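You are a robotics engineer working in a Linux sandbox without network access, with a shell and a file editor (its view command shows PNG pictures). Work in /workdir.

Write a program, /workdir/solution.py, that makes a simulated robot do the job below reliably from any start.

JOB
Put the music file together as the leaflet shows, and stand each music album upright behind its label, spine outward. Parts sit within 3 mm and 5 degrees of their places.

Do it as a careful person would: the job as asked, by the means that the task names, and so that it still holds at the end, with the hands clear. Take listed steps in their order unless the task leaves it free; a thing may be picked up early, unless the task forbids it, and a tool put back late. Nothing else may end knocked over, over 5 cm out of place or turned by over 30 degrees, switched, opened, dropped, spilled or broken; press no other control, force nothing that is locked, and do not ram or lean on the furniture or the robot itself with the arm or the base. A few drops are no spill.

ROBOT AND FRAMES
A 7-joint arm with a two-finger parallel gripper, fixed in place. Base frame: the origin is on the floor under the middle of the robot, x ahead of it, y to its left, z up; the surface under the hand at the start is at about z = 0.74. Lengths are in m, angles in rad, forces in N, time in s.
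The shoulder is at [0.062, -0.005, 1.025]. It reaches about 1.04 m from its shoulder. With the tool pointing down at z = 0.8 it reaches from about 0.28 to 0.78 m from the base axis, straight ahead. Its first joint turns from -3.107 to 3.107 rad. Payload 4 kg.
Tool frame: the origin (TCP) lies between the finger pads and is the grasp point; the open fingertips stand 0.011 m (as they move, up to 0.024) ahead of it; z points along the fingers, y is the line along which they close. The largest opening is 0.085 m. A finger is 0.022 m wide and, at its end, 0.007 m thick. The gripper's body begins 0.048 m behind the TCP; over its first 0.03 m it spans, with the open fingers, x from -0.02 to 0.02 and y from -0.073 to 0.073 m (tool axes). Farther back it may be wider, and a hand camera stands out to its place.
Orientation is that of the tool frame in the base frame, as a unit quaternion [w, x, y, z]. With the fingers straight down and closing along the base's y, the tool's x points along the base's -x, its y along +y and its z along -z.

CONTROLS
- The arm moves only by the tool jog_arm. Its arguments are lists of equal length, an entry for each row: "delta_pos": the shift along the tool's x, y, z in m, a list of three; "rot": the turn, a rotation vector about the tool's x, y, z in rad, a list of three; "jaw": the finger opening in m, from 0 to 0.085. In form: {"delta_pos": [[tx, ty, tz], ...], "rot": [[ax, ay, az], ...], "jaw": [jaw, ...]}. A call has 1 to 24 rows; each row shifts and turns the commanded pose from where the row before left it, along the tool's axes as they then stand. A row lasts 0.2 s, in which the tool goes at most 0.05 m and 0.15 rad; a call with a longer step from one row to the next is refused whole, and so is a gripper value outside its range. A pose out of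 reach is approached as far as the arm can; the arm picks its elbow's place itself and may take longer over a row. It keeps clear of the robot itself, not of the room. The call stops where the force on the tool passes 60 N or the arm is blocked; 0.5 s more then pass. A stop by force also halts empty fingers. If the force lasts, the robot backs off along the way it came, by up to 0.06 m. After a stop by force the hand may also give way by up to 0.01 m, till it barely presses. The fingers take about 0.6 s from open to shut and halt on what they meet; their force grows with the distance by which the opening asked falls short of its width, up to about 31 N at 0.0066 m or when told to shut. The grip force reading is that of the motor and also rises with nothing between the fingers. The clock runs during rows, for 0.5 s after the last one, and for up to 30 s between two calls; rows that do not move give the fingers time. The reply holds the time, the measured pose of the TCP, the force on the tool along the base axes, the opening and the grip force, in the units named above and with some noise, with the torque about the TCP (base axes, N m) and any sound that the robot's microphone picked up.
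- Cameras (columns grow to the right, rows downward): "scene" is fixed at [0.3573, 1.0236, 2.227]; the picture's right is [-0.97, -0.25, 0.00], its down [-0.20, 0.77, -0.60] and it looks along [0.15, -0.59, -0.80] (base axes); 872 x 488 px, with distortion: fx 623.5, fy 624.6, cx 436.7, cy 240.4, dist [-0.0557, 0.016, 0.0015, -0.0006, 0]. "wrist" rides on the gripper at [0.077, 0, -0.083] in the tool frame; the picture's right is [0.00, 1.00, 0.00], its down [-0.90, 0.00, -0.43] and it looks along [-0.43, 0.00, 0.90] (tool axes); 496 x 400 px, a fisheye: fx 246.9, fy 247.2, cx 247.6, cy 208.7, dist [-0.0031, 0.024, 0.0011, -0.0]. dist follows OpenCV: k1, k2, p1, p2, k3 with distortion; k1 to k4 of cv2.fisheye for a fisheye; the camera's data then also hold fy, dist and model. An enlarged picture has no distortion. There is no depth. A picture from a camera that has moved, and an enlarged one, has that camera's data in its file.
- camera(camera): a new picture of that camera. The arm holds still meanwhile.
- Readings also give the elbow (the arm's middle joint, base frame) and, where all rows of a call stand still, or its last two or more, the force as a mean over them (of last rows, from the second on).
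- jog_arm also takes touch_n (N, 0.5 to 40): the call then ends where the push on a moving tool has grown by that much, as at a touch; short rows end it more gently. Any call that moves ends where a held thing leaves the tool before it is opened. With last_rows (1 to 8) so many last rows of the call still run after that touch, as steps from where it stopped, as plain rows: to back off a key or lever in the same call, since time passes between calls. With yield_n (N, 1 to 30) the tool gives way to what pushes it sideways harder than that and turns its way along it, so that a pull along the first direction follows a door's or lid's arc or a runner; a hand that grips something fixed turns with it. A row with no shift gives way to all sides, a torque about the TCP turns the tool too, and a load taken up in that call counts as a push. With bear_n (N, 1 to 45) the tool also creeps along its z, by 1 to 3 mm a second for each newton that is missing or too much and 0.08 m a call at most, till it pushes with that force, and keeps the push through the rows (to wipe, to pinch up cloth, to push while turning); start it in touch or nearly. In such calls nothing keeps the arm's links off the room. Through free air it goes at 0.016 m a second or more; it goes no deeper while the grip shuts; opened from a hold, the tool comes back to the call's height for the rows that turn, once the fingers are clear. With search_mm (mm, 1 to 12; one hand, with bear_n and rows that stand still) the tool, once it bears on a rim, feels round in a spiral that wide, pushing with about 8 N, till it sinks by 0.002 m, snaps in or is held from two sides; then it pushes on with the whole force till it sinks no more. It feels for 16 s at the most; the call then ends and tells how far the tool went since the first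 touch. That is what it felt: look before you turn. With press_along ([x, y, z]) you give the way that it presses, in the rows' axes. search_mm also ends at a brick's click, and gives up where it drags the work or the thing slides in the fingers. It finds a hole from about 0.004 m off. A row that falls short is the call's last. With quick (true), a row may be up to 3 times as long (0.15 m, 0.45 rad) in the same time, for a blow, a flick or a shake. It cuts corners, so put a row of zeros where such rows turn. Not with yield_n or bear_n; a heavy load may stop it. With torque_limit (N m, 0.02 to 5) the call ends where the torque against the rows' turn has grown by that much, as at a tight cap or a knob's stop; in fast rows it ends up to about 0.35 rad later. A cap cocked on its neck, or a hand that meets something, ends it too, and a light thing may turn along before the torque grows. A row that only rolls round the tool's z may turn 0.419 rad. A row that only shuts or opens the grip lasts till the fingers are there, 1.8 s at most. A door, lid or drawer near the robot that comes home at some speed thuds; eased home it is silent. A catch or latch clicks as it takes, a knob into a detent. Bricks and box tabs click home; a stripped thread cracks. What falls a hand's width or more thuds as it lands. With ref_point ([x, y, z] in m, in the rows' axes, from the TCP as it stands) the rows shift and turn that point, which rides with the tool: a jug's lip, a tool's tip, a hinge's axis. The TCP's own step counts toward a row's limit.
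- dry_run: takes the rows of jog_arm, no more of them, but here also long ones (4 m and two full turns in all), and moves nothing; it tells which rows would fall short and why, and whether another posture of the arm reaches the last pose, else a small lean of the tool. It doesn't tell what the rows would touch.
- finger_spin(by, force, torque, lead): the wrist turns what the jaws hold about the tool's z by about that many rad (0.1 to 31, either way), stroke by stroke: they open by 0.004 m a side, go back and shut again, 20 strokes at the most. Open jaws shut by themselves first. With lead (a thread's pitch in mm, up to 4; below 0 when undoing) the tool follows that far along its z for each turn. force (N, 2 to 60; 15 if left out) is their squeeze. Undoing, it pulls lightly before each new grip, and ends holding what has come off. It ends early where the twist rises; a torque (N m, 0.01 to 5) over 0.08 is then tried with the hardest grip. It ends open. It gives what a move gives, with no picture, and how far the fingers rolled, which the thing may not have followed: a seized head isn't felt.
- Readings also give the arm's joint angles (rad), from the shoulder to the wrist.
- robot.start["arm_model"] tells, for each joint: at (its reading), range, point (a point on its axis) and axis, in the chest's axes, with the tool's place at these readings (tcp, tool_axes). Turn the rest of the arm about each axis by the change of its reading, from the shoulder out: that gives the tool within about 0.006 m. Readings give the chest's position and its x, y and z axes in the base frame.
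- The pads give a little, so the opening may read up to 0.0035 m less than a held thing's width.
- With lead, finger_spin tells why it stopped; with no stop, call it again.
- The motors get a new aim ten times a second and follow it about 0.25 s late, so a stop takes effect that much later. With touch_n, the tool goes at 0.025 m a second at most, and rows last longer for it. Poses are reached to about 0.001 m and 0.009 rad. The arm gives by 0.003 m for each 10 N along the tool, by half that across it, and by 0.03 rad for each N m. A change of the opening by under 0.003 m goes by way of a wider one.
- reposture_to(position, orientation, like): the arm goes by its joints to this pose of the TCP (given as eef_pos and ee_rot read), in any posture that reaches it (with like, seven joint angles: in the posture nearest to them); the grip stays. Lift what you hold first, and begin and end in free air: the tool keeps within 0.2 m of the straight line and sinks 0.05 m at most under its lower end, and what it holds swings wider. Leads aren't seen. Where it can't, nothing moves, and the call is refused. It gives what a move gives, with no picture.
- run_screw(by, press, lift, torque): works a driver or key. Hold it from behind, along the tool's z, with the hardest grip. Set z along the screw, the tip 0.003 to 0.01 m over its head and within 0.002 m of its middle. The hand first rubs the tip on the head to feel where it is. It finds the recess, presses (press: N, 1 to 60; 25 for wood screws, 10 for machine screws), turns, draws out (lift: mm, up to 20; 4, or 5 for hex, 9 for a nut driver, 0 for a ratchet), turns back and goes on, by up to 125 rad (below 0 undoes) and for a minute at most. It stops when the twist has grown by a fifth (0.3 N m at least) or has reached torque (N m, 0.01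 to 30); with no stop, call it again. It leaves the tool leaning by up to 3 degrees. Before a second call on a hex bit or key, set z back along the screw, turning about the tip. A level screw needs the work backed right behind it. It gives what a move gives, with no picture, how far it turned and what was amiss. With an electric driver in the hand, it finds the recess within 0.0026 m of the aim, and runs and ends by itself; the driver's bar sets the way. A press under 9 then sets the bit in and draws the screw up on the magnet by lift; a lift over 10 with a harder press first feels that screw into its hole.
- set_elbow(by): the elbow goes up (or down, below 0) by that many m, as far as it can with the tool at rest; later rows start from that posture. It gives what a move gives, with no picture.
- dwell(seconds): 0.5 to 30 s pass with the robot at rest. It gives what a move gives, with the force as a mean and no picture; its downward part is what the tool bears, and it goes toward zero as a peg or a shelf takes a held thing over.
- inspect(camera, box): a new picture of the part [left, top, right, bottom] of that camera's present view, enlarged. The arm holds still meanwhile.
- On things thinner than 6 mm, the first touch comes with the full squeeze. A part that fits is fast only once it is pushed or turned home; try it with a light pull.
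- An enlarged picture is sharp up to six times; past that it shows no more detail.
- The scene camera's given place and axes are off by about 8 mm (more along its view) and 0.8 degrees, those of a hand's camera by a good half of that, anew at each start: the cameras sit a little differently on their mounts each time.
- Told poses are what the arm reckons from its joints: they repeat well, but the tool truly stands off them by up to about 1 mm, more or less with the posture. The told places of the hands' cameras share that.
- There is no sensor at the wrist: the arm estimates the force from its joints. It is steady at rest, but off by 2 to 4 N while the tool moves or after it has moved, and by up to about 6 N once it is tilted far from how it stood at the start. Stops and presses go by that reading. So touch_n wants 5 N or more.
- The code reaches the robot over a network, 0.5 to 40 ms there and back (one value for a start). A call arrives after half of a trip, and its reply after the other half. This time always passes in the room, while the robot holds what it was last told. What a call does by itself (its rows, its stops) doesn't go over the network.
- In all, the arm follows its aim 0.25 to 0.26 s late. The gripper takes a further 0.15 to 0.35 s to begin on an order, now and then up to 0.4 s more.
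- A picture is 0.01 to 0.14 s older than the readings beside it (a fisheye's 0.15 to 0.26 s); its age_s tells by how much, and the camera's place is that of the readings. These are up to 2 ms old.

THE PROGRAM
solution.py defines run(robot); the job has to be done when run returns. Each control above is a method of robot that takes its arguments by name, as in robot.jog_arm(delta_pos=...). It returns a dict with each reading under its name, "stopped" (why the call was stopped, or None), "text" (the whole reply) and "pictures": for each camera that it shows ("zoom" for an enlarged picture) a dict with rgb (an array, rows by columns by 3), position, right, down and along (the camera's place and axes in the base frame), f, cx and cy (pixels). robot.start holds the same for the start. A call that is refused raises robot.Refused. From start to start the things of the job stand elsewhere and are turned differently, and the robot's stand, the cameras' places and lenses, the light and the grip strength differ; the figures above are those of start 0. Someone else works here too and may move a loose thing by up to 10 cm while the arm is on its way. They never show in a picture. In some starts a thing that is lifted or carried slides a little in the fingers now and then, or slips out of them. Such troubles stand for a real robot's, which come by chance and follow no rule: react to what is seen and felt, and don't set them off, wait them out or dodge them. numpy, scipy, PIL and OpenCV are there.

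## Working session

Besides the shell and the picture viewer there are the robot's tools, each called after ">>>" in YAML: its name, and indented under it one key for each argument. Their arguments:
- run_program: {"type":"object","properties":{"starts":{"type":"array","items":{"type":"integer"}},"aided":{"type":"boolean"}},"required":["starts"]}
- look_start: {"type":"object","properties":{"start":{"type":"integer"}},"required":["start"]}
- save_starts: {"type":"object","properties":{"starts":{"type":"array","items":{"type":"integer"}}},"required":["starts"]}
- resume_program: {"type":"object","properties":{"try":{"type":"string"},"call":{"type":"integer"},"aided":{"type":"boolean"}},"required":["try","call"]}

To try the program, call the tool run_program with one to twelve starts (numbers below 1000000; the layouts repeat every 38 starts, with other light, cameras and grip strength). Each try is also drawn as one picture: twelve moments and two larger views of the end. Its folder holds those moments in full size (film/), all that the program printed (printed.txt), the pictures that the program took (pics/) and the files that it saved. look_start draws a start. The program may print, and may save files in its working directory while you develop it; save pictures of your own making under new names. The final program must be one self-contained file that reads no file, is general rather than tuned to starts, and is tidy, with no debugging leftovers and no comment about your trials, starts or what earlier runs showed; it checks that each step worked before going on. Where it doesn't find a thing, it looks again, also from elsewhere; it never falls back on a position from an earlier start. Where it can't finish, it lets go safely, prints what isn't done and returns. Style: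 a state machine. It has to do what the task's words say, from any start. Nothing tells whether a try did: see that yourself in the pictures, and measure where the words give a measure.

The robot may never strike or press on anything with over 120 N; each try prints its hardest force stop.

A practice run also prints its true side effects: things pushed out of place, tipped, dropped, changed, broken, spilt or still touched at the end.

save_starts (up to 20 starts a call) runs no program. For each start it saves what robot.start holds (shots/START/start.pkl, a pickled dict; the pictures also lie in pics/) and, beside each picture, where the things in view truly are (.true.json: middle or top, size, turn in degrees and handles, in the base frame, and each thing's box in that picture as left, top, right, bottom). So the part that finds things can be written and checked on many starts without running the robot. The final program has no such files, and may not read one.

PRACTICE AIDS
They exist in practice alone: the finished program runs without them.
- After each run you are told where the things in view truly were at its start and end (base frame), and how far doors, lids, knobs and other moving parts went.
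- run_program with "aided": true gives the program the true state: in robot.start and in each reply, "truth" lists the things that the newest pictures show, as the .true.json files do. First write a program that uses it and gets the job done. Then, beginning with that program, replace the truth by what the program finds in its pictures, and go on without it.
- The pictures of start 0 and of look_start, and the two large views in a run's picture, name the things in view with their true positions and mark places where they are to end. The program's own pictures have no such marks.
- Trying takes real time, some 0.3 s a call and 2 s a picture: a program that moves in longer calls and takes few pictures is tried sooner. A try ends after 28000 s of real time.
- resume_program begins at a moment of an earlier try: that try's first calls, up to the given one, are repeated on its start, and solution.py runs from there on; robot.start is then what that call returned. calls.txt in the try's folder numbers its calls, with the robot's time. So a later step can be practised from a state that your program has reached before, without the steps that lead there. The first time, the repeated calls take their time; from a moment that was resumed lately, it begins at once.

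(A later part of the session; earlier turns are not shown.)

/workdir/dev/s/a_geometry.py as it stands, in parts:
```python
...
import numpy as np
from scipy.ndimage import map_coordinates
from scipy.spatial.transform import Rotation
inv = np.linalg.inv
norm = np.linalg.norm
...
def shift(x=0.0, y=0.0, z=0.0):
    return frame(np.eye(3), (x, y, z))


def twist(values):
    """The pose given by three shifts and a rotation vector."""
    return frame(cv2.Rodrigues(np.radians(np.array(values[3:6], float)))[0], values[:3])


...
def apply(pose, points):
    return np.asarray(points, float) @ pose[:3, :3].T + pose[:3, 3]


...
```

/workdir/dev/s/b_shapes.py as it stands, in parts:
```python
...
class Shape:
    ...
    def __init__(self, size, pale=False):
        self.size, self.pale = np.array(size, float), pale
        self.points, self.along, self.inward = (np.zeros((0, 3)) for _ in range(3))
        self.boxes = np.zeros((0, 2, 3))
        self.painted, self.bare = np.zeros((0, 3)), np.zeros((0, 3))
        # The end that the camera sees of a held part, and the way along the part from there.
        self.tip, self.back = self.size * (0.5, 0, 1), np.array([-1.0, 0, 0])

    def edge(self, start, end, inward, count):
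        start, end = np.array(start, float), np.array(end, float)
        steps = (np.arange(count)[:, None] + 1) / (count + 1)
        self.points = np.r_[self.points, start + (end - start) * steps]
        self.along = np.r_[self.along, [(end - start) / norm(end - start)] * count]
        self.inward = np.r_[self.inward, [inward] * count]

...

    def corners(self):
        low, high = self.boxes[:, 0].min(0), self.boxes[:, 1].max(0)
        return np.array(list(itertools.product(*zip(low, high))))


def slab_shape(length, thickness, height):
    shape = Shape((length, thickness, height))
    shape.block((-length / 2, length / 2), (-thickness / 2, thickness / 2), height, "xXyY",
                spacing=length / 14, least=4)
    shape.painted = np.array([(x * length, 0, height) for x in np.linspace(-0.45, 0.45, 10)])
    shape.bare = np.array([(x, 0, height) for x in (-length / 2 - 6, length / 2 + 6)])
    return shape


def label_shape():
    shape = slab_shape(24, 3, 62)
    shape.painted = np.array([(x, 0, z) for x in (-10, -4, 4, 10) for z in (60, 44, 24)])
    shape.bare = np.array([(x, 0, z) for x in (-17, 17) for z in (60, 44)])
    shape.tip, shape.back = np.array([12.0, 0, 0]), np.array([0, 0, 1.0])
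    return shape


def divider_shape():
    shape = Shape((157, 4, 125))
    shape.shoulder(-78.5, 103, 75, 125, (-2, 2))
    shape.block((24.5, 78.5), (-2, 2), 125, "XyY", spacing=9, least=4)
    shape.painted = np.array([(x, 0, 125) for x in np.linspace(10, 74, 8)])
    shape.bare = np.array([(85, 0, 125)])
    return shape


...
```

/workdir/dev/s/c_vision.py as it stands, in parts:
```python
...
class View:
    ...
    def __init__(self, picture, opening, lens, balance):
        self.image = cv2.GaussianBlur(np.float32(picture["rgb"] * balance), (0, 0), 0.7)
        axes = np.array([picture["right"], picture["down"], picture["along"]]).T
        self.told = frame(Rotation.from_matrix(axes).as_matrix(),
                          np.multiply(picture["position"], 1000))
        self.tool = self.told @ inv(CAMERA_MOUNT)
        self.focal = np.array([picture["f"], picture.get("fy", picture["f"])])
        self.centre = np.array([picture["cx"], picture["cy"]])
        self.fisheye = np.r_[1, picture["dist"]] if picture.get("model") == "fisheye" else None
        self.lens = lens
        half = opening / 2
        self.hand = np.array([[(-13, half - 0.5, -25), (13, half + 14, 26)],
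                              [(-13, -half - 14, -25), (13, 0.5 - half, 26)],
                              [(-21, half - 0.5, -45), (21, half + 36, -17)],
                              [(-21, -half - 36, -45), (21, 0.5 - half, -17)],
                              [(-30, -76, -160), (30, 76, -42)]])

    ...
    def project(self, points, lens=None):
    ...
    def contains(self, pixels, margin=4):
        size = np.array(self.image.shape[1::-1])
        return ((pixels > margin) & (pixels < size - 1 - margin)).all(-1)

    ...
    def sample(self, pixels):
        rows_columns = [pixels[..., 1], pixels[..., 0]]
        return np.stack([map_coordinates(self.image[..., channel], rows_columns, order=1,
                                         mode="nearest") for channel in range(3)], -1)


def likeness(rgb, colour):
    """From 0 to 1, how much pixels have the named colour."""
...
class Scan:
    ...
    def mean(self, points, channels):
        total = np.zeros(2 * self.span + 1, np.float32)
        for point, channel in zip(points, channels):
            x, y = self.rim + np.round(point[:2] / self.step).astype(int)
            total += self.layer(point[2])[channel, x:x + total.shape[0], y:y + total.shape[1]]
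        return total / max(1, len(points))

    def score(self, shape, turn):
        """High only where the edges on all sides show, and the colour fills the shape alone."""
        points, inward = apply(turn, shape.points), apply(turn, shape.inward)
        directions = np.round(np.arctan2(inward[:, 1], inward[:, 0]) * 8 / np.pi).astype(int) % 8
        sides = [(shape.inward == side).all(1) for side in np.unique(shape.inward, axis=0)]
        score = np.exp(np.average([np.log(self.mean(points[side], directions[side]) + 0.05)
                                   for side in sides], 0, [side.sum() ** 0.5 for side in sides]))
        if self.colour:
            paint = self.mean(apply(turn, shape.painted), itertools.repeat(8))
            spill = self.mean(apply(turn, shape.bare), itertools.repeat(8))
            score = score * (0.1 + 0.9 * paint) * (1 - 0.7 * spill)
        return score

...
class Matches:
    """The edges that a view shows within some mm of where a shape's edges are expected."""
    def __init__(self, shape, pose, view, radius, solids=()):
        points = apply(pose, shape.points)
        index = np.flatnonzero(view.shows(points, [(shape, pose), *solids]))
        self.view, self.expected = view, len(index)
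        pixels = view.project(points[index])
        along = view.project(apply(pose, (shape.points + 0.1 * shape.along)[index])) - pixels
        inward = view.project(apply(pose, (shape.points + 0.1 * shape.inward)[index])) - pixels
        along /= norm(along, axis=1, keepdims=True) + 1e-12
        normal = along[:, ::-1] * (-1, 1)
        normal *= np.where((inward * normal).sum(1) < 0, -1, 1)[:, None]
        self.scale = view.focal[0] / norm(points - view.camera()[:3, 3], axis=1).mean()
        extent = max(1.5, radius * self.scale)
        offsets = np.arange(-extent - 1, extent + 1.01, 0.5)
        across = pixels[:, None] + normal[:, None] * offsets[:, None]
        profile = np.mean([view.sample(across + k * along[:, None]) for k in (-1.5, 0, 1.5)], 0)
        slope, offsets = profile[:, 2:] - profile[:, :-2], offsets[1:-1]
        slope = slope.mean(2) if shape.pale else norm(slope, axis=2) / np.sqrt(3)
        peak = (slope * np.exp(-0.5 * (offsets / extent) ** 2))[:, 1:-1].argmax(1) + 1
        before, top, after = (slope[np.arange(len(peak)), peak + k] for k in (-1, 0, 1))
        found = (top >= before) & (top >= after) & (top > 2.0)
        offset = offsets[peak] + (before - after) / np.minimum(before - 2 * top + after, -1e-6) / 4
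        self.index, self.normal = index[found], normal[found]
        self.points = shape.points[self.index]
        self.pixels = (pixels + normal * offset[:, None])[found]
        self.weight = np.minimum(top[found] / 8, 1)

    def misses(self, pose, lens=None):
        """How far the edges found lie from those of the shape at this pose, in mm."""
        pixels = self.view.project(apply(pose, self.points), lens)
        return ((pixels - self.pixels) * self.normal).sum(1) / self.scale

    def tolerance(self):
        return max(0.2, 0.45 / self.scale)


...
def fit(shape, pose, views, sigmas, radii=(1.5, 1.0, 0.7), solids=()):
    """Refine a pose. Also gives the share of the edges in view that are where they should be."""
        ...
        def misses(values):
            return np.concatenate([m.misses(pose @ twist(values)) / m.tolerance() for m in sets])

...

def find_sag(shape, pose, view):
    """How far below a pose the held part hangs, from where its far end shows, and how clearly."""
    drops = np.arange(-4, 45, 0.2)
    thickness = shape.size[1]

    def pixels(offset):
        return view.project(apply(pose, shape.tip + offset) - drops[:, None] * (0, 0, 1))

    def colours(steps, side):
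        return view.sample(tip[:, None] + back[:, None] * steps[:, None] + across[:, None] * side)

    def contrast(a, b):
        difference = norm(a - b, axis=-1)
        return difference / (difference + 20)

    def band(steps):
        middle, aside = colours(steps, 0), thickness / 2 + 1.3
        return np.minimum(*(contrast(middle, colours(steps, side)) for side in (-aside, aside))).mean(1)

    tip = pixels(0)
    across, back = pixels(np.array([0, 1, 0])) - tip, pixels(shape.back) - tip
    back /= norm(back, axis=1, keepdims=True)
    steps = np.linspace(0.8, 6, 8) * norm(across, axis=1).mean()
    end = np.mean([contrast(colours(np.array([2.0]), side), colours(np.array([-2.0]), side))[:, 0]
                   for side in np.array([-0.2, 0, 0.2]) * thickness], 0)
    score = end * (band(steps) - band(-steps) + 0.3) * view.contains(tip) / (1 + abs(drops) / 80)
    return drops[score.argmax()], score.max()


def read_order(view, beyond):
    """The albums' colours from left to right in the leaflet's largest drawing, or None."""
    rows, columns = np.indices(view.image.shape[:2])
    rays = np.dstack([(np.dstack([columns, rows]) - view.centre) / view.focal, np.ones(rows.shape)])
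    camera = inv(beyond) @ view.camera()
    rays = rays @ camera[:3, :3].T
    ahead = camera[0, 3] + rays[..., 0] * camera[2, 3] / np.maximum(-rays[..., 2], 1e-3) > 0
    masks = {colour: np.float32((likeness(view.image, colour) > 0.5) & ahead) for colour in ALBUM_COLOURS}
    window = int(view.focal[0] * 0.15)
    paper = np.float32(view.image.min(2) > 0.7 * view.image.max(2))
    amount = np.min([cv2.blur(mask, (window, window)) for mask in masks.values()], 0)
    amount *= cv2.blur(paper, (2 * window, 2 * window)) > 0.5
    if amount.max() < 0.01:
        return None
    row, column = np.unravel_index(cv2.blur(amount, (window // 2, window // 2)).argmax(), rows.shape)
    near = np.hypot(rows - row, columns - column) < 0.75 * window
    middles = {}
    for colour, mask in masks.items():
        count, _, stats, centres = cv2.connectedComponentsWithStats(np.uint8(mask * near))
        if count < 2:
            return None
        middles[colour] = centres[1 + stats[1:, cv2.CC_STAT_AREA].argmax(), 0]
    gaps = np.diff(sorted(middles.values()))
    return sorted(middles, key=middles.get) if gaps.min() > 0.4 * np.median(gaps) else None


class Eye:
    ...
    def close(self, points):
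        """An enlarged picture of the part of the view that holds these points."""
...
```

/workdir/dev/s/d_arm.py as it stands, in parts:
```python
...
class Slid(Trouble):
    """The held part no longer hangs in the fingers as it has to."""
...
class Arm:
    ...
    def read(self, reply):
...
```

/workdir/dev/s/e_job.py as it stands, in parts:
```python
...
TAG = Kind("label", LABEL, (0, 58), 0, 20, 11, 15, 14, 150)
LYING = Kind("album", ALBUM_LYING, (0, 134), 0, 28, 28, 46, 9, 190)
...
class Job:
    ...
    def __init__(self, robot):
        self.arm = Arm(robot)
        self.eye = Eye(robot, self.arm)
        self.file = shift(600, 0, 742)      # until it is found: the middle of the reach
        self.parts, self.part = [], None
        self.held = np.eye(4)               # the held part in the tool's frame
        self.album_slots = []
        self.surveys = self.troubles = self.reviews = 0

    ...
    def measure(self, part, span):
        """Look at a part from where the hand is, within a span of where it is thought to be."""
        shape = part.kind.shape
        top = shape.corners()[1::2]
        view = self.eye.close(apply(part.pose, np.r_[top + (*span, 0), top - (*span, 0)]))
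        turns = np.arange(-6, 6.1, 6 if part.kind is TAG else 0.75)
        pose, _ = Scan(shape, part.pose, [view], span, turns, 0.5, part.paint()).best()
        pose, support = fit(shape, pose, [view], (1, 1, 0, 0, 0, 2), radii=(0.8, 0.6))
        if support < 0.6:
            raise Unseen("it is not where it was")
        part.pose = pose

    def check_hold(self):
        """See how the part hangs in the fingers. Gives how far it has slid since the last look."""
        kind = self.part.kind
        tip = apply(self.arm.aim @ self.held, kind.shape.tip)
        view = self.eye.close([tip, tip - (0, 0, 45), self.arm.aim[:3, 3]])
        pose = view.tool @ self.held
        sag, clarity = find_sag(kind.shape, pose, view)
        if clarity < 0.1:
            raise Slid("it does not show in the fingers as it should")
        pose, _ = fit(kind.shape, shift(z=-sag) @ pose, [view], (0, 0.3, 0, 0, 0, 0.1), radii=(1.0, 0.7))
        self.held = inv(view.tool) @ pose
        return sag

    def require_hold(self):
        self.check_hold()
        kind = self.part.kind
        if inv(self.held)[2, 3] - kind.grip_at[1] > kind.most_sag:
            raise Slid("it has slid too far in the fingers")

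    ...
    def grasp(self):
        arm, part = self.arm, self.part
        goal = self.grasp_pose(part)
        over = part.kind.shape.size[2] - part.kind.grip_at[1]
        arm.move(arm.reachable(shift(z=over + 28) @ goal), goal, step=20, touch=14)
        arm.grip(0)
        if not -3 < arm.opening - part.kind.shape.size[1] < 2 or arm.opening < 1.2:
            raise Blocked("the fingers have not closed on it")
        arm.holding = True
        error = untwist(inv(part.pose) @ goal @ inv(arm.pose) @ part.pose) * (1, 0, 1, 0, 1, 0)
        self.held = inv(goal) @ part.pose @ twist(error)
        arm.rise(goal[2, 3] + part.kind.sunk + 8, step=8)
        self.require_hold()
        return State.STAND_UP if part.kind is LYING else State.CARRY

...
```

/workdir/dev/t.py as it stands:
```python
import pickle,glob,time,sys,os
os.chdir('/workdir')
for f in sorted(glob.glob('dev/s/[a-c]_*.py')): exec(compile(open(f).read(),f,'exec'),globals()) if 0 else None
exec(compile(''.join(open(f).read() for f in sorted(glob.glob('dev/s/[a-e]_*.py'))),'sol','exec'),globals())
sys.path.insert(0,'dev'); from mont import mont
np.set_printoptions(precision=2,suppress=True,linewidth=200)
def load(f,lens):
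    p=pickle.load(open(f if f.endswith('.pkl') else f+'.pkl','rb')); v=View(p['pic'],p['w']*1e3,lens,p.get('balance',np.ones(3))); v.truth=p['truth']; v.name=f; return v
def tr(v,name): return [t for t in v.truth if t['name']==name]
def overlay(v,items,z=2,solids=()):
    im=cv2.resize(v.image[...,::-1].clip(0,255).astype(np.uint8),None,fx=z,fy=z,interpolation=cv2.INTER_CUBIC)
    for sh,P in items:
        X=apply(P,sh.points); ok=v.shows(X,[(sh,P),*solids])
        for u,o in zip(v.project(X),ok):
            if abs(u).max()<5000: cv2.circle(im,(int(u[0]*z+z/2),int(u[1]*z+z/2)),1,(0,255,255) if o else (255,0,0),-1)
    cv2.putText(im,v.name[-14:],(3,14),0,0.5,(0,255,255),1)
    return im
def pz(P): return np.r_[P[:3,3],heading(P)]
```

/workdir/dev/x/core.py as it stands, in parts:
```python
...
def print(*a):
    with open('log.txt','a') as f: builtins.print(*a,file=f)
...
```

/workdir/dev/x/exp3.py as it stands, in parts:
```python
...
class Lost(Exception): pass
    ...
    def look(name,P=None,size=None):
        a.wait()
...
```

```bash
            goal = self.file @ shift(x - 44, y, z) @ pointing(20)
            self.arm.rise(goal[2, 3], rest=0)
            self.arm.move(self.arm.reachable(goal))
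            views.append(self.look_at_file())
        self.track_file(views)
        return views

    def verify(self, part, views):
        """Measure a part in the file. It is done if it sits in its place."""
        shape, goal = part.kind.shape, self.file @ part.goal
        solids = self.solids(but=part)
        scans = [Scan(shape, goal @ shift(z=dz), views, (12, 14), (-2, -1, 0, 1, 2), 0.75,
                      part.paint(), solids) for dz in (0, 3, 7, 12, 18, 26)]
        guess, _ = max((scan.best() for scan in scans), key=lambda found: found[1])
        pose, support = fit(shape, guess, views, (2, 2, 2, 0, 0.5, 1), radii=(1.0, 0.8), solids=solids)
        part.done = False
        if support < 0.5:
            raise Unseen("it does not show in its place")
        part.pose = pose
        along, across, up = abs((inv(goal) @ pose)[:3, 3])
        part.done = along < 3 and across < 4.5 and up < 3

    def check(self):
        self.verify(self.part, self.view_from_both_sides(self.part))
        if not self.part.done:
            raise Blocked("it does not sit in its place")
        return State.CHOOSE

    def review(self):
        """Look over the albums once more, since one may have nudged another."""
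        self.reviews += 1
        albums = sorted((part for part in self.parts if part.kind is STANDING),
                        key=lambda part: abs(part.goal[1, 3]))
        views = self.view_from_both_sides(albums[0])
        for self.part in albums:
            self.verify(self.part, views)
        self.part = None
        settled = all(part.done for part in albums)
        return State.FINISH if settled or self.reviews > 4 else State.CHOOSE

    def put_back(self):
        """Stand the held part in its holder again, to grip it afresh."""
        arm, part = self.arm, self.part
        now = arm.aim @ self.held
        if norm((now - part.home)[:2, 3]) > 10:
            height = self.file[2, 3] + part.kind.carried
            arm.rise(arm.aim[2, 3] + height - now[2, 3], rest=0)
            arm.move(arm.reachable(shift(z=height - part.home[2, 3]) @ part.home @ inv(self.held)))
        self.set_down(part.home)
        return State.WITHDRAW

    def withdraw(self):
        """Open the fingers and take the hand up and clear."""
        arm, part = self.arm, self.part
        arm.grip(max(arm.opening, part.kind.release))
        if arm.aim[2, 2] > -0.5:
            arm.move(arm.aim @ shift(z=-35), step=15, rest=0)
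            self.tip_hand(arm.aim, (90, 45, 20))
        arm.rise(arm.aim[2, 3] + 60, step=15)
        if part.troubles > self.MOST_TROUBLES:
            return State.FINISH
        return State.LOCATE if part.pose is not None else State.CHOOSE

    def finish(self):
        """Let go, take the hand clear and tell what is not done."""
        left = [part.name() for part in self.parts if not part.done]
        if not self.parts:
            print("Not done: the file or its leaflet was not found, so nothing was put together.")
        else:
            print("Not done: " + ", ".join(left) if left else "The music file is complete.")
        if self.arm.holding:
            self.arm.grip(self.part.kind.gap)
        self.arm.rise(self.file[2, 3] + TRAVEL_HEIGHT + 60, step=25)
        return State.DONE


def run(robot):
    Job(robot).run()
E
sed -i 's/^import itertools/import enum\nimport itertools/; s/import dataclass, field/import dataclass/' dev/s/a_geometry.py
python3 - <<'E'
s=open('/workdir/dev/s/d_arm.py').read()
s=s.replace('''class Unseen(Trouble):''','''class Slid(Trouble):
    """The held part no longer hangs in the fingers as it has to."""


class Unseen(Trouble):''')
open('/workdir/dev/s/d_arm.py','w').write(s)
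s=open('/workdir/dev/t.py').read()
s=s.replace("p['w']*1e3,lens)","p['w']*1e3,lens,p.get('balance',np.ones(3)))")
open('/workdir/dev/t.py','w').write(s)
E
cat > dev/t6.py <<'E'
exec(open('/workdir/dev/t.py').read())
run='015_start3'; lens,F=pickle.load(open(f'runs/{run}/cal.pk','rb')); L=lambda n:load(f'runs/{run}/{n}',lens)
B=shift(*F[:3,3])@shift(z=6)
for n,sh,P,col in [('p0',PANEL,(11,338,0),'copper')]+[(f'd{k}0',DIVIDER,(11,179+40*k,0),'pink') for k in range(4)]+[(f'l{k}0',LABEL,(-154,164+48*k,90),c) for k,c in enumerate(('purple','green','blue','red','yellow'))]+[(f'a{k}0',ALBUM_LYING,(-19,-357+46*k,0),c) for k,c in enumerate(('yellow','red','green','purple'))]+[(f'b{k}0',ALBUM_STANDING,(-49,-357,0),None) for k in range(3)]:
    v=L(n); P0=B@shift(*P[:2])@yaw(P[2]); t=time.time()
    turns=np.arange(-6,6.1,6 if sh is LABEL else 0.75)
    Q,s=Scan(sh,P0@shift(7,-5),[v],(22,14),turns,0.5,col).best(); R,sup=fit(sh,Q,[v],(1,1,0,0,0,2),radii=(0.8,0.6))
    print(n,pz(Q)-pz(P0),round(s,2),pz(R)-pz(P0),round(sup,2),round(time.time()-t,2),end=' | ')
    if n[0]=='a' and n[1]=='3': print(); continue
    v1=L(n[:-1]+'1'); held=inv(v1.tool)@R; e=untwist(inv(R)@v1.tool)
    held[1,3]=0
    for m in '124' if n[0]!='a' else '12':
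        v=L(n[:-1]+m); print(np.array(find_sag(sh,v.tool@held,v)),end=' ')
    print()
v=L('leaf')
E
python3 dev/t6.py; grep -E "SLID|grip" runs/015_start3/log.txt | cut -c1-120
```

```text
p0 [ 7.  -1.   0.  -1.5] 0.45 [ 7.01 -1.58  0.   -0.95] 0.4 0.03 | [25.6   0.45] [25.8   0.48] [32.8   0.58] 
d00 [12. -2.  0.  0.] 0.74 [12.03 -2.02  0.   -0.4 ] 0.65 0.11 | [40.4   0.27] [40.6   0.31] [28.6   0.46] 
d10 [-0.5 -1.5  0.   0. ] 0.74 [-0.43 -1.5   0.   -0.47] 0.75 0.11 | [2.2  0.43] [2.2  0.42] [1.6  0.76] 
d20 [-0.5 -1.5  0.   0. ] 0.73 [-0.26 -1.42  0.   -0.39] 0.72 0.11 | [3.4  0.49] [3.4  0.51] [2.4  0.55] 
d30 [10.5 -1.   0.   0. ] 0.7 [10.56 -0.8   0.   -0.3 ] 0.42 0.11 | [35.6   0.26] [35.4  0.3] [25.    0.39] 
l00 [ 1.  0.  0. -6.] 0.4 [ 1.25  0.1   0.   -3.08] 0.56 0.02 | [4.6  0.04] [2.2  0.61] [-1.    0.49] 
l10 [0.5 0.  0.  6. ] 0.38 [0.72 0.06 0.   0.65] 0.83 0.02 | [23.8   0.06] [6.2  0.49] [-1.2   0.36] 
l20 [ 0.  0.  0. -6.] 0.45 [ 0.31  0.03  0.   -1.15] 0.75 0.02 | [1.2  0.05] [7.8  0.24] [-0.6   0.58] 
l30 [ 0.  0.  0. -6.] 0.44 [ 0.15 -0.12  0.   -1.39] 0.72 0.02 | [44.8   0.04] [11.    0.52] [0.   0.72] 
l40 [-1.  0.  0. -6.] 0.45 [-1.12 -0.01  0.   -2.05] 0.67 0.02 | [30.6   0.34] [-0.6  0.1] [-0.6   0.78] 
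a00 [-1.   0.5  0.   0. ] 0.83 [-1.06  0.57  0.   -0.3 ] 0.81 0.03 | [3.6  0.81] [3.8  0.64] 
a10 [-0.5  0.5  0.   0. ] 0.58 [-0.61  0.49  0.   -0.27] 0.58 0.03 | [5.6  0.76] [5.8  0.55] 
a20 [-0.5  0.5  0.   0. ] 0.52 [-0.77  0.13  0.   -0.15] 0.56 0.03 | [4.6  0.66] [4.6  0.44] 
a30 [-0.5  0.5  0.   0. ] 0.6 [-0.74  0.47  0.   -0.25] 0.56 0.03 | 
b00 [-1.5  0.5  0.   0. ] 0.65 [-1.62  0.47  0.   -0.51] 0.68 0.02 | [2.   0.96] [2.   0.99] [2.2  0.56] 
b10 [-1.5  0.5  0.   0. ] 0.64 [-1.5   0.26  0.   -0.22] 0.64 0.02 | [2.  0.7] [2.   0.68] [2.   0.89] 
b20 [-1.5 -0.5  0.   0. ] 0.64 [-1.41 -0.49  0.   -0.34] 0.79 0.02 | [2.6  0.93] [2.8  0.97] [5.   0.42] 
49.4 grip mirror panel 0.0041 35.3
   SLID 56.6 mirror panel 7.2 [1.91 1.56 0.65] 90.0 5 w 0.0041
103.4 grip file divider 0.0041 34.9
148.6 grip file divider 0.0041 35.4
195.2 grip file divider 0.0041 35.3
241.1 grip file divider 0.0041 35.6
290.6 grip file label 0.0029 33.5
316.4 grip file label 0.0029 33.8
342.2 grip file label 0.0029 33.6
369.9 grip file label 0.0029 34.0
397.3 grip file label 0.0029 33.4
431.9 grip music album 0.0139 38.8
476.1 grip music album 0.0139 38.5
518.2 grip music album 0.0139 38.9
562.5 grip music album 0.0139 38.2
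600.1 grip music album 0.0139 38.4
644.9 grip music album 0.0139 38.3
698.0 grip music album 0.0139 38.7
```

```bash
cd /workdir; cat > dev/t7.py <<'E'
exec(open('/workdir/dev/t.py').read())
run='015_start3'; lens,F=pickle.load(open(f'runs/{run}/cal.pk','rb')); L=lambda n:load(f'runs/{run}/{n}',lens)
B=shift(*F[:3,3])@shift(z=6); ims=[]
for n,sh,P in [('p0',PANEL,(11,336.5,-0.4)),('d00',DIVIDER,(10.5,177.2,-.4)),('d30',DIVIDER,(10.5,297.8,-.4))]:
    v=L(n); P0=B@shift(*P[:2])@yaw(P[2]); im=overlay(v,[(sh,P0)],3); u=int(v.project(apply(P0,[[0,0,125]]))[0,0]*3); ims.append(im[:1400,u-120:u+120])
v=L('c2'); ims.append(overlay(v,[(DIVIDER,B@shift(10.5,177.2)@yaw(-.4))],3)[:1400,150:950])
cv2.imwrite('pics/m1.png',np.hstack(ims))
E
python3 dev/t7.py
```

```text
(no output)
```

View /workdir/pics/m1.png

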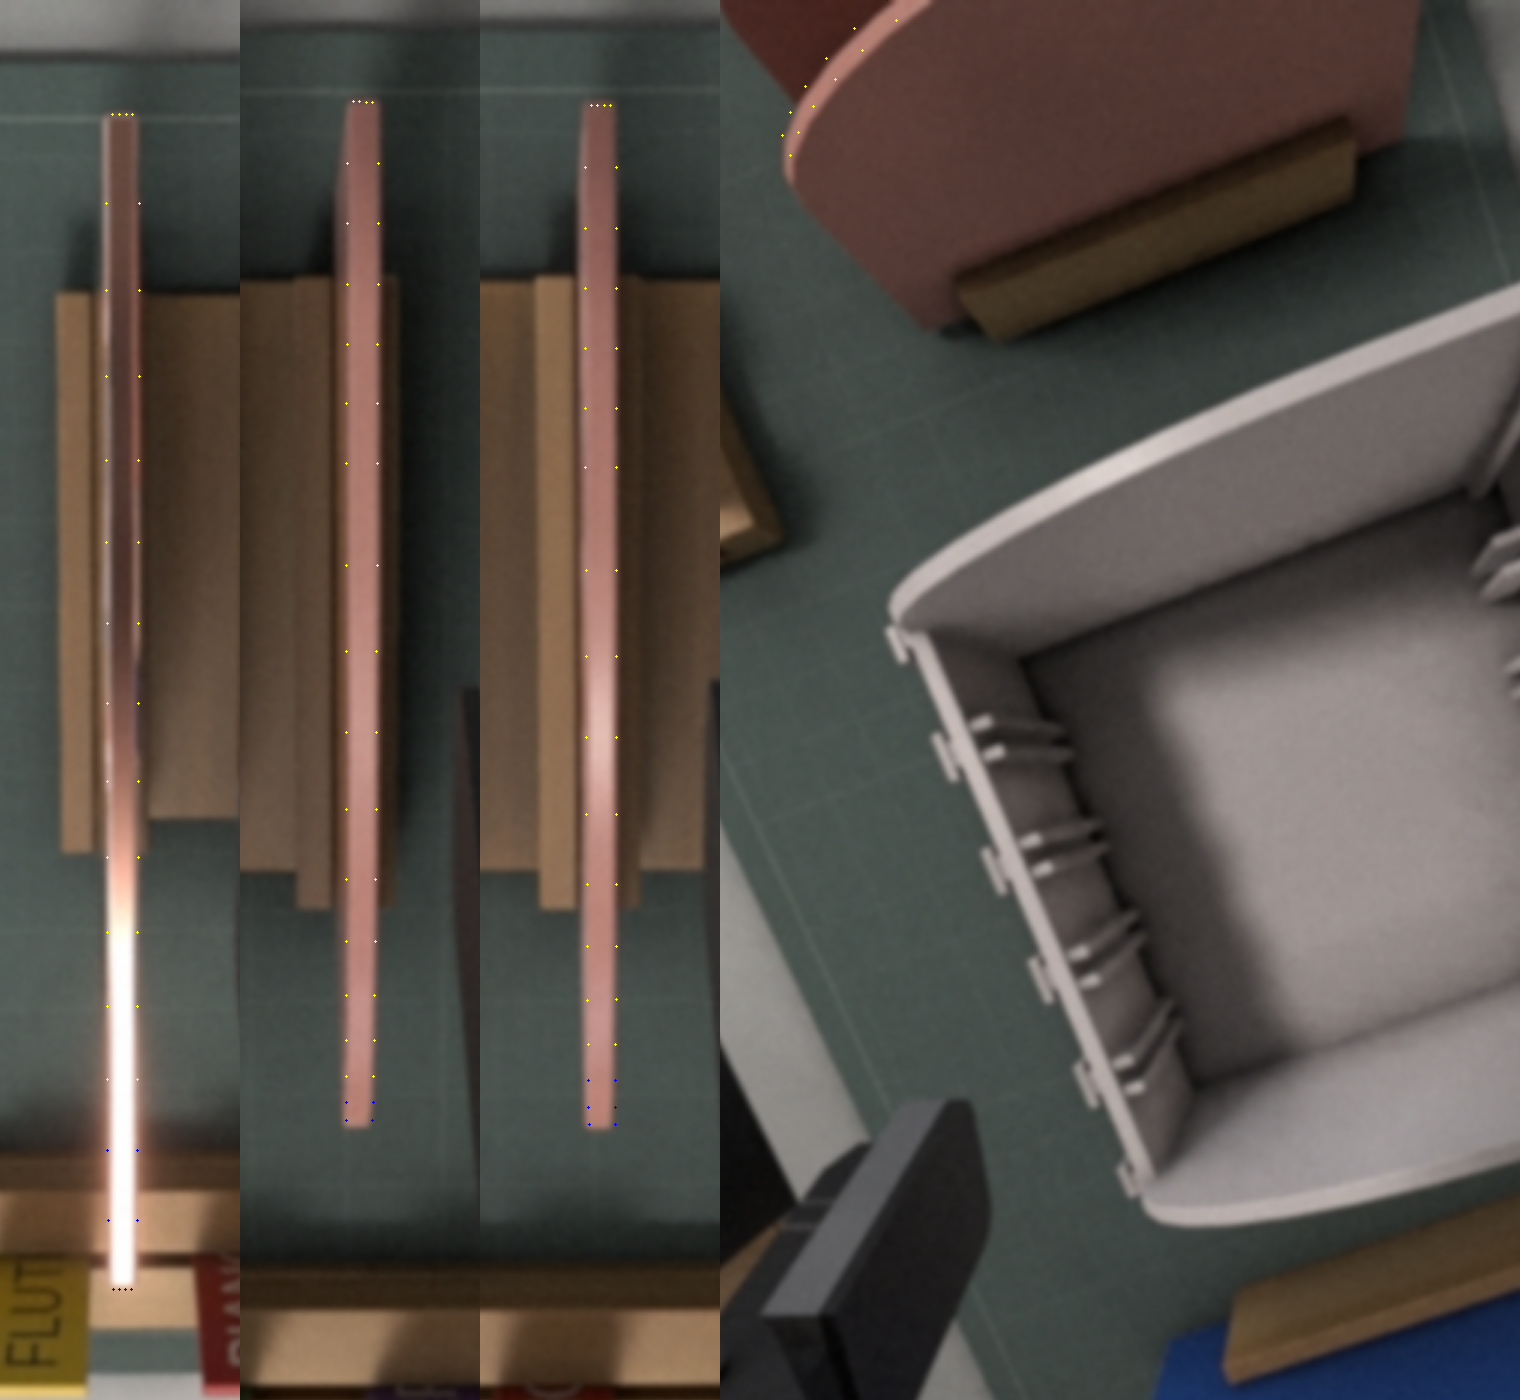

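```bash
cd /workdir; python3 - <<'E'
s=open('dev/s/b_shapes.py').read()
s=s.replace('''        self.boxes = np.zeros((0, 2, 3))
''','''        self.groups, self.boxes = [], np.zeros((0, 2, 3))
''')
s=s.replace('''    def edge(self, start, end, inward, count):
''','''    def edge(self, start, end, inward, count, group=None):
        self.groups += [group or str(inward)] * count
''')
s=s.replace('''    def corners(self):''','''    def ending(self, x, z, slope=0.0):
        """More samples on both sides of a flat part's top edge, just short of its end at x."""
        inner = (x - np.sign(x) * 7, z + 7 * slope)
        for side in (-1, 1):
            y = side * self.size[1] / 2
            self.edge((x, y, z), (inner[0], y, inner[1]), (0, -side, 0), 2, f"ending {x}")

    def corners(self):''')
s=s.replace('''    shape.painted = np.array([(x * length, 0, height) for x in np.linspace(-0.45''','''    shape.ending(-length / 2, height)
    shape.ending(length / 2, height)
    shape.painted = np.array([(x * length, 0, height) for x in np.linspace(-0.45''')
s=s.replace('''    shape.painted = np.array([(x, 0, 125) for x''','''    shape.edge((-75.7, -2, 87), (-75.7, 2, 87), (1, 0, 0), 3)
    shape.ending(-75.7, 87, slope=1.5)
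    shape.ending(78.5, 125)
    shape.painted = np.array([(x, 0, 125) for x''')
open('dev/s/b_shapes.py','w').write(s)
s=open('dev/s/c_vision.py').read()
s=s.replace("sides = [(shape.inward == side).all(1) for side in np.unique(shape.inward, axis=0)]","sides = [np.equal(shape.groups, group) for group in sorted(set(shape.groups))]")
s=s.replace("[(-30, -76, -160), (30, 76, -42)]])","[(-22, -76, -160), (22, 76, -46)]])")
s=s.replace("return max(0.2, 0.45 / self.scale)","return max(0.25, 0.45 / self.scale)")
open('dev/s/c_vision.py','w').write(s)
E
sed -i 's/6 if sh is LABEL else 0.75/1.5 if sh is LABEL else 0.75/' dev/t6.py; python3 dev/t6.py
```

```text
p0 [-0.5 -1.   0.   0. ] 0.47 [ 0.08 -0.97  0.   -0.33] 0.48 0.03 | [4.4  0.53] [5.   0.59] [4.6  0.84] 
d00 [ 0.   -1.5   0.   -0.75] 0.71 [-0.11 -1.79  0.   -0.65] 0.63 0.14 | [3.4 0.6] [3.4  0.56] [2.4  0.75] 
d10 [ 0.   -1.    0.   -0.75] 0.71 [ 0.39 -1.33  0.   -0.58] 0.61 0.13 | [4.8  0.43] [4.8  0.39] [3.4  0.72] 
d20 [ 0.   -1.    0.   -0.75] 0.71 [-0.26 -1.33  0.   -0.57] 0.67 0.13 | [3.4  0.52] [3.4  0.51] [2.4  0.56] 
d30 [ 0.5  -0.5   0.   -0.75] 0.65 [ 0.04 -0.72  0.   -0.49] 0.55 0.13 | [3.4  0.38] [3.   0.43] [1.8  0.49] 
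l00 [1.  0.  0.  4.5] 0.46 [ 1.14  0.12  0.   -0.35] 0.75 0.03 | [4.2  0.08] [2.2  0.21] [-1.    0.54] 
l10 [ 0.5  0.   0.  -4.5] 0.52 [ 0.68  0.05  0.   -0.31] 0.89 0.02 | [13.4   0.06] [6.2  0.56] [-1.2   0.41] 
l20 [0. 0. 0. 3.] 0.52 [ 0.29  0.02  0.   -0.16] 0.95 0.02 | [44.    0.06] [7.6  0.22] [-0.4   0.56] 
l30 [0.  0.  0.  4.5] 0.47 [ 0.05 -0.13  0.    0.39] 0.82 0.02 | [44.8   0.06] [11.4   0.51] [0.   0.67] 
l40 [-1.5  0.   0.   4.5] 0.44 [-1.03 -0.01  0.    0.32] 0.75 0.02 | [31.4   0.54] [-0.4   0.18] [-0.6   0.75] 
a00 [-1.   0.5  0.   0. ] 0.82 [-1.06  0.57  0.   -0.34] 0.82 0.03 | [3.6  0.81] [3.8  0.64] 
a10 [-0.5  0.5  0.   0. ] 0.56 [-0.6   0.49  0.   -0.26] 0.55 0.03 | [5.6  0.77] [5.8  0.55] 
a20 [-0.5  0.   0.   0. ] 0.51 [-0.77  0.08  0.   -0.2 ] 0.7 0.03 | [4.6  0.64] [4.6  0.44] 
a30 [-0.5  0.5  0.   0. ] 0.58 [-0.74  0.47  0.   -0.29] 0.59 0.03 | 
b00 [-1.5   0.5   0.   -0.75] 0.87 [-1.16  0.49  0.   -0.58] 0.8 0.02 | [3.6  0.94] [3.6  0.98] [3.6  0.52] 
b10 [-1.   0.5  0.   0. ] 0.85 [-1.02  0.31  0.   -0.17] 0.75 0.02 | [3.4  0.69] [3.6  0.67] [3.6  0.87] 
b20 [-1.  0.  0.  0.] 0.85 [-1.11 -0.43  0.   -0.32] 0.39 0.02 | [3.8  0.91] [3.8  0.96] [5.8  0.41] 
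```

```bash
cd /workdir; cat > dev/t7.py <<'E'
exec(open('/workdir/dev/t.py').read())
run='015_start3'; lens,F=pickle.load(open(f'runs/{run}/cal.pk','rb')); L=lambda n:load(f'runs/{run}/{n}',lens)
B=shift(*F[:3,3])@shift(z=6); ims=[]
for n,sh,P in [('b20',ALBUM_STANDING,(-50.1,-357.43,-0.32)),('a10',ALBUM_LYING,(-19.6,-310.5,-.26)),('d30',DIVIDER,(11,298.28,-.49)),('p0',PANEL,(11,337.03,-0.33))]:
    v=L(n); P0=B@shift(*P[:2])@yaw(P[2]); m=Matches(sh,P0,v,1.0); r=m.misses(P0); g=np.array(sh.groups)[m.index]
    print(n,m.expected,len(r),round(m.scale,2)); [print('   ',k,r[g==k]) for k in sorted(set(g))]
E
python3 dev/t7.py
```

```text
b20 44 36 2.59
    (-1, 0, 0) [-0.24 -0.23 -0.56]
    (0, -1, 0) [-0.02 -0.02 -0.01 -0.06 -0.08 -0.09 -0.16 -0.13 -0.15 -0.17 -0.16 -0.15 -0.2 ]
    (0, 1, 0) [-0.51 -0.21 -0.23 -0.2  -0.03 -0.03 -0.   -0.03 -0.02 -0.1   0.02]
    (1, 0, 0) [-0.19 -0.17 -0.16 -0.15]
    ending -74.0 [-0.52 -0.   -0.02]
    ending 74.0 [-0.1  -0.05]
a10 44 35 1.75
    (-1, 0, 0) [-0.37]
    (0, -1, 0) [-0.06 -0.48  0.01 -0.04  0.06 -0.08  0.09  0.   -0.05 -0.02  0.04 -0.04  0.06 -0.12]
    (0, 1, 0) [ 0.13 -0.49 -0.25 -0.13 -0.18  0.01 -0.09 -0.02  0.24  0.15]
    (1, 0, 0) [0.   0.01 0.07 0.03]
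    ending -105.0 [-0.03 -0.04]
    ending 105.0 [-0.02  0.05 -0.14  0.04]
d30 49 41 2.36
    (-1, 0, 0) [-0.01  0.01  0.   -0.04]
    (0, -1, 0) [-0.03  0.01  0.08  0.1   0.14  0.19  0.03 -0.06 -0.05  0.    0.29  0.31  0.36  0.4   0.41]
    (0, 1, 0) [-0.02  0.11  0.16  0.16  0.18  0.37  0.35  0.36  0.4   0.37  0.36  0.37  0.32  0.36  0.32]
    ending -75.7 [-0.1  -0.08 -0.05]
    ending 78.5 [0.25 0.25 0.04 0.35]
p0 44 29 2.51
    (-1, 0, 0) [0.21 0.26 0.16 0.02]
    (0, -1, 0) [-0.21 -0.13  0.3   0.06  0.03  0.08 -0.04 -0.13]
    (0, 1, 0) [-0.02  0.14  0.08  0.02  0.03  0.15 -0.28  0.69  0.64]
    (1, 0, 0) [-0.49 -0.45 -0.46]
    ending -77.5 [-0.07  0.15 -0.79]
    ending 77.5 [-0.13 -0.13]
```

```bash
cd /workdir; python3 - <<'E'
s=open('dev/s/c_vision.py').read()
i=s.index("        extent = max(1.5, radius"); j=s.index("        self.index, self.normal")
s=s[:i]+'''        extent = max(2.0, radius * self.scale)
        offsets = np.arange(-extent - 1.5, extent + 1.51, 0.5)
        across = pixels[:, None] + normal[:, None] * offsets[:, None]
        profile = np.mean([view.sample(across + k * along[:, None]) for k in (-1.5, 0, 1.5)], 0)
        slope, offsets = (profile[:, 4:] - profile[:, :-4]) / 2, offsets[3:-3]
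        slope = slope.mean(2) if shape.pale else norm(slope, axis=2) / np.sqrt(3)
        before, top, after = slope[:, :-2], slope[:, 1:-1], slope[:, 2:]
        peaks = top * (top >= np.maximum(before, after)) * np.exp(-0.5 * (offsets / extent) ** 2)
        peak = peaks.argmax(1)
        before, top, after = (part[np.arange(len(peak)), peak] for part in (before, top, after))
        found = peaks.max(1) > 1.5
        offset = offsets[peak] + (before - after) / np.minimum(before - 2 * top + after, -1e-6) / 4
'''+s[j:]
i=s.index("def find_sag"); j=s.index("def read_order")
s=s[:i]+'''def end_evidence(shape, pose, view, drops, end, back, colour):
    """For each drop below the pose, how clearly the part's edge runs up to this end and stops."""
    def pixels(offset):
        return view.project(apply(pose, np.add(end, offset)) - drops[:, None] * (0, 0, 1))

    def colours(steps, side):
        return view.sample(tip[:, None] + back[:, None] * steps[:, None] + across[:, None] * side)

    def contrast(a, b):
        difference = norm(a - b, axis=-1)
        return difference / (difference + 20)

    def stripe(steps):
        middle, aside = colours(steps, 0), shape.size[1] / 2 + 1.3
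        stands_out = np.minimum(*(contrast(middle, colours(steps, side)) for side in (-aside, aside)))
        return (stands_out * (likeness(middle, colour) if colour else 1)).mean(1)

    tip = pixels((0, 0, 0))
    across, back = pixels((0, 1, 0)) - tip, pixels(back) - tip
    back /= norm(back, axis=1, keepdims=True)
    steps = np.linspace(0.6, 5, 8) * norm(across, axis=1).mean()
    cut = np.mean([contrast(colours(np.array([2.0]), side), colours(np.array([-2.0]), side))[:, 0]
                   for side in np.array([-0.2, 0, 0.2]) * shape.size[1]], 0)
    return cut * np.maximum(stripe(steps) - stripe(-steps) + 0.2, 0) * view.contains(tip)


def find_sag(shape, pose, view, colour=None):
    """How far below a pose the held part hangs, from where its ends show, and how clearly."""
    drops = np.arange(-7, 45, 0.2)
    score = np.mean([maximum_filter1d(end_evidence(shape, pose, view, drops, *end, colour), spread)
                     for end in shape.ends for spread in (1, 13)], 0) / (1 + abs(drops) / 80)
    return drops[score.argmax()], score.max()


'''+s[j:]
open('dev/s/c_vision.py','w').write(s)
s=open('dev/s/b_shapes.py').read()
s=s.replace('''        # The end that the camera sees of a held part, and the way along the part from there.
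        self.tip, self.back = self.size * (0.5, 0, 1), np.array([-1.0, 0, 0])
''','''        # The ends that the camera sees of a held part, each with the way along the part from it.
        self.ends = [(self.size * (0.5, 0, 1), (-1, 0, 0))]
''')
s=s.replace("    shape.tip, shape.back = np.array([12.0, 0, 0]), np.array([0, 0, 1.0])\n","    shape.ends = [((12, 0, 0), (0, 0, 1)), ((-12, 0, 62), (1, 0, 0))]\n")
open('dev/s/b_shapes.py','w').write(s)
s=open('dev/s/a_geometry.py').read()
s=s.replace("import map_coordinates","import map_coordinates, maximum_filter1d"); open('dev/s/a_geometry.py','w').write(s)
s=open('dev/s/e_job.py').read()
i=s.index("    def check_hold"); j=s.index("    def require_hold")
s=s[:i]+'''    def look_in_hand(self):
        """A view of the held part, how far it seems to hang below its pose, and how clearly."""
        part, shape = self.part, self.part.kind.shape
        ends = apply(self.arm.aim @ self.held, [end for end, _ in shape.ends])
        view = self.eye.close([*ends, *(ends - (0, 0, 35)), self.arm.aim[:3, 3]])
        colour = part.colour if part.kind in (TAG, LYING) else None
        return view, *find_sag(shape, view.tool @ self.held, view, colour)

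    def check_hold(self):
        """See how the part hangs in the fingers. Gives how far it has slid since the last look."""
        view, sag, clarity = self.look_in_hand()
        if clarity < 0.08:
            raise Slid("it does not show in the fingers as it should")
        sag -= self.seeming_sag
        pose, _ = fit(self.part.kind.shape, shift(z=-sag) @ view.tool @ self.held, [view],
                      (0, 0.3, 0, 0, 0, 0.1), radii=(1.0, 0.7))
        self.held = inv(view.tool) @ pose
        return sag

'''+s[j:]
s=s.replace('''        self.held = inv(goal) @ part.pose @ twist(error)
''','''        self.held = inv(goal) @ part.pose @ twist(error)
        _, sag, clarity = self.look_in_hand()
        self.seeming_sag = sag if clarity > 0.08 and abs(sag) < 6.5 else 0.0
''')
s=s.replace('''        self.album_slots = []
''','''        self.seeming_sag = 0.0              # what the camera made of it before it was lifted
        self.album_slots = []
''')
s=s.replace("turns = np.arange(-6, 6.1, 6 if part.kind is TAG else 0.75)","turns = np.arange(-6, 6.1, 0.75)")
open('dev/s/e_job.py','w').write(s)
E
sed -i 's/find_sag(sh,v.tool@held,v)/find_sag(sh,v.tool@held,v,col if n[0] in "la" else None)/' dev/t6.py; python3 dev/t6.py; python3 dev/t3.py 2>&1 | head -3
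```

```text
p0 [-0.5 -1.   0.   0. ] 0.47 [ 0.3  -1.06  0.   -0.04] 0.98 0.02 | [5.   0.43] [5.2  0.47] [5.   0.73] 
d00 [ 0.   -1.5   0.   -0.75] 0.71 [-0.22 -1.79  0.   -0.57] 0.9 0.12 | [3.   0.52] [3.  0.5] [2.   0.67] 
d10 [ 0.   -1.    0.   -0.75] 0.71 [-0.24 -1.38  0.   -0.56] 0.96 0.12 | [2.8  0.37] [2.8  0.34] [1.8  0.65] 
d20 [ 0.   -1.    0.   -0.75] 0.71 [-0.06 -1.33  0.   -0.5 ] 0.96 0.12 | [4.   0.44] [4.   0.43] [2.8  0.47] 
d30 [ 0.5  -0.5   0.   -0.75] 0.65 [ 0.2  -0.79  0.   -0.48] 0.98 0.12 | [3.2  0.31] [3.2  0.35] [2.2 0.4] 
l00 [1.  0.  0.  4.5] 0.46 [ 1.17  0.11  0.   -0.66] 1.0 0.02 | [30.    0.11] [-1.    0.31] [-1.    0.26] 
l10 [ 0.5  0.   0.  -4.5] 0.52 [ 0.7   0.06  0.   -0.12] 1.0 0.02 | [30.8   0.05] [-1.    0.22] [-1.2   0.22] 
l20 [0. 0. 0. 3.] 0.52 [ 0.28  0.05  0.   -0.24] 1.0 0.02 | [31.    0.12] [-0.4   0.32] [-0.6   0.29] 
l30 [0.  0.  0.  4.5] 0.47 [ 0.08 -0.12  0.   -0.02] 1.0 0.02 | [31.6   0.11] [0.   0.31] [0.   0.34] 
l40 [-1.5  0.   0.   4.5] 0.44 [-1.1   0.01  0.    1.02] 0.98 0.02 | [31.2   0.17] [-0.6   0.38] [-0.6   0.39] 
a00 [-1.   0.5  0.   0. ] 0.82 [-0.99  0.57  0.   -0.36] 0.98 0.03 | [3.8  0.81] [3.8 0.8] 
a10 [-0.5  0.5  0.   0. ] 0.56 [-0.69  0.55  0.   -0.34] 0.91 0.03 | [5.6  0.79] [5.6  0.77] 
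a20 [-0.5  0.   0.   0. ] 0.51 [-0.8   0.17  0.   -0.29] 0.86 0.03 | [4.8 0.7] [4.8 0.7] 
a30 [-0.5  0.5  0.   0. ] 0.58 [-0.74  0.54  0.   -0.35] 0.93 0.03 | 
b00 [-1.5   0.5   0.   -0.75] 0.87 [-1.36  0.49  0.   -0.56] 1.0 0.02 | [2.6  0.85] [2.4  0.91] [4.4  0.46] 
b10 [-1.   0.5  0.   0. ] 0.85 [-1.02  0.32  0.   -0.24] 1.0 0.02 | [3.   0.61] [3.   0.58] [3.  0.8] 
b20 [-1.  0.  0.  0.] 0.85 [-1.19 -0.42  0.   -0.4 ] 1.0 0.02 | [3.   0.83] [3.   0.85] [4.8  0.34] 
015_start3 5 [577.5 100.  745.    0. ] 0.4273646471414555 [  2.71   4.02 -10.    -0.13   0.08   0.43  -0.55] [574.79  98.46 747.63  -0.31] 0.9249146757679181
survey [576.36  99.35 749.71  -0.4 ] 0.8114285714285714
Traceback (most recent call last):
```

```bash
cd /workdir; ls runs/015_start3/pics | head -8; cat runs/015_start3/pics/$(ls runs/015_start3/pics | grep zoom.json | head -1); df -h . | tail -1; du -sh runs; head -5 runs/015_start3/calls.txt | cut -c1-200
```

```text
000_scene.json
000_scene.png
000_wrist.json
000_wrist.png
005_wrist.json
005_wrist.png
008_wrist.json
008_wrist.png
{"position": [0.5581, 0.099, 1.1414], "right": [0.0017, -1.0, -0.0027], "down": [-0.9958, -0.0019, 0.0915], "along": [-0.0915, 0.0026, -0.9958], "f": 578.2, "cx": 248.1, "cy": 351.5, "age_s": 0.175}/dev/vda        252G  2.6G   79G   4% /
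1014M	runs
1 8.7 s reposture_to
2 9.4 s jog_arm
3 10.4 s dwell
4 10.4 s camera
5 11.9 s jog_arm
```

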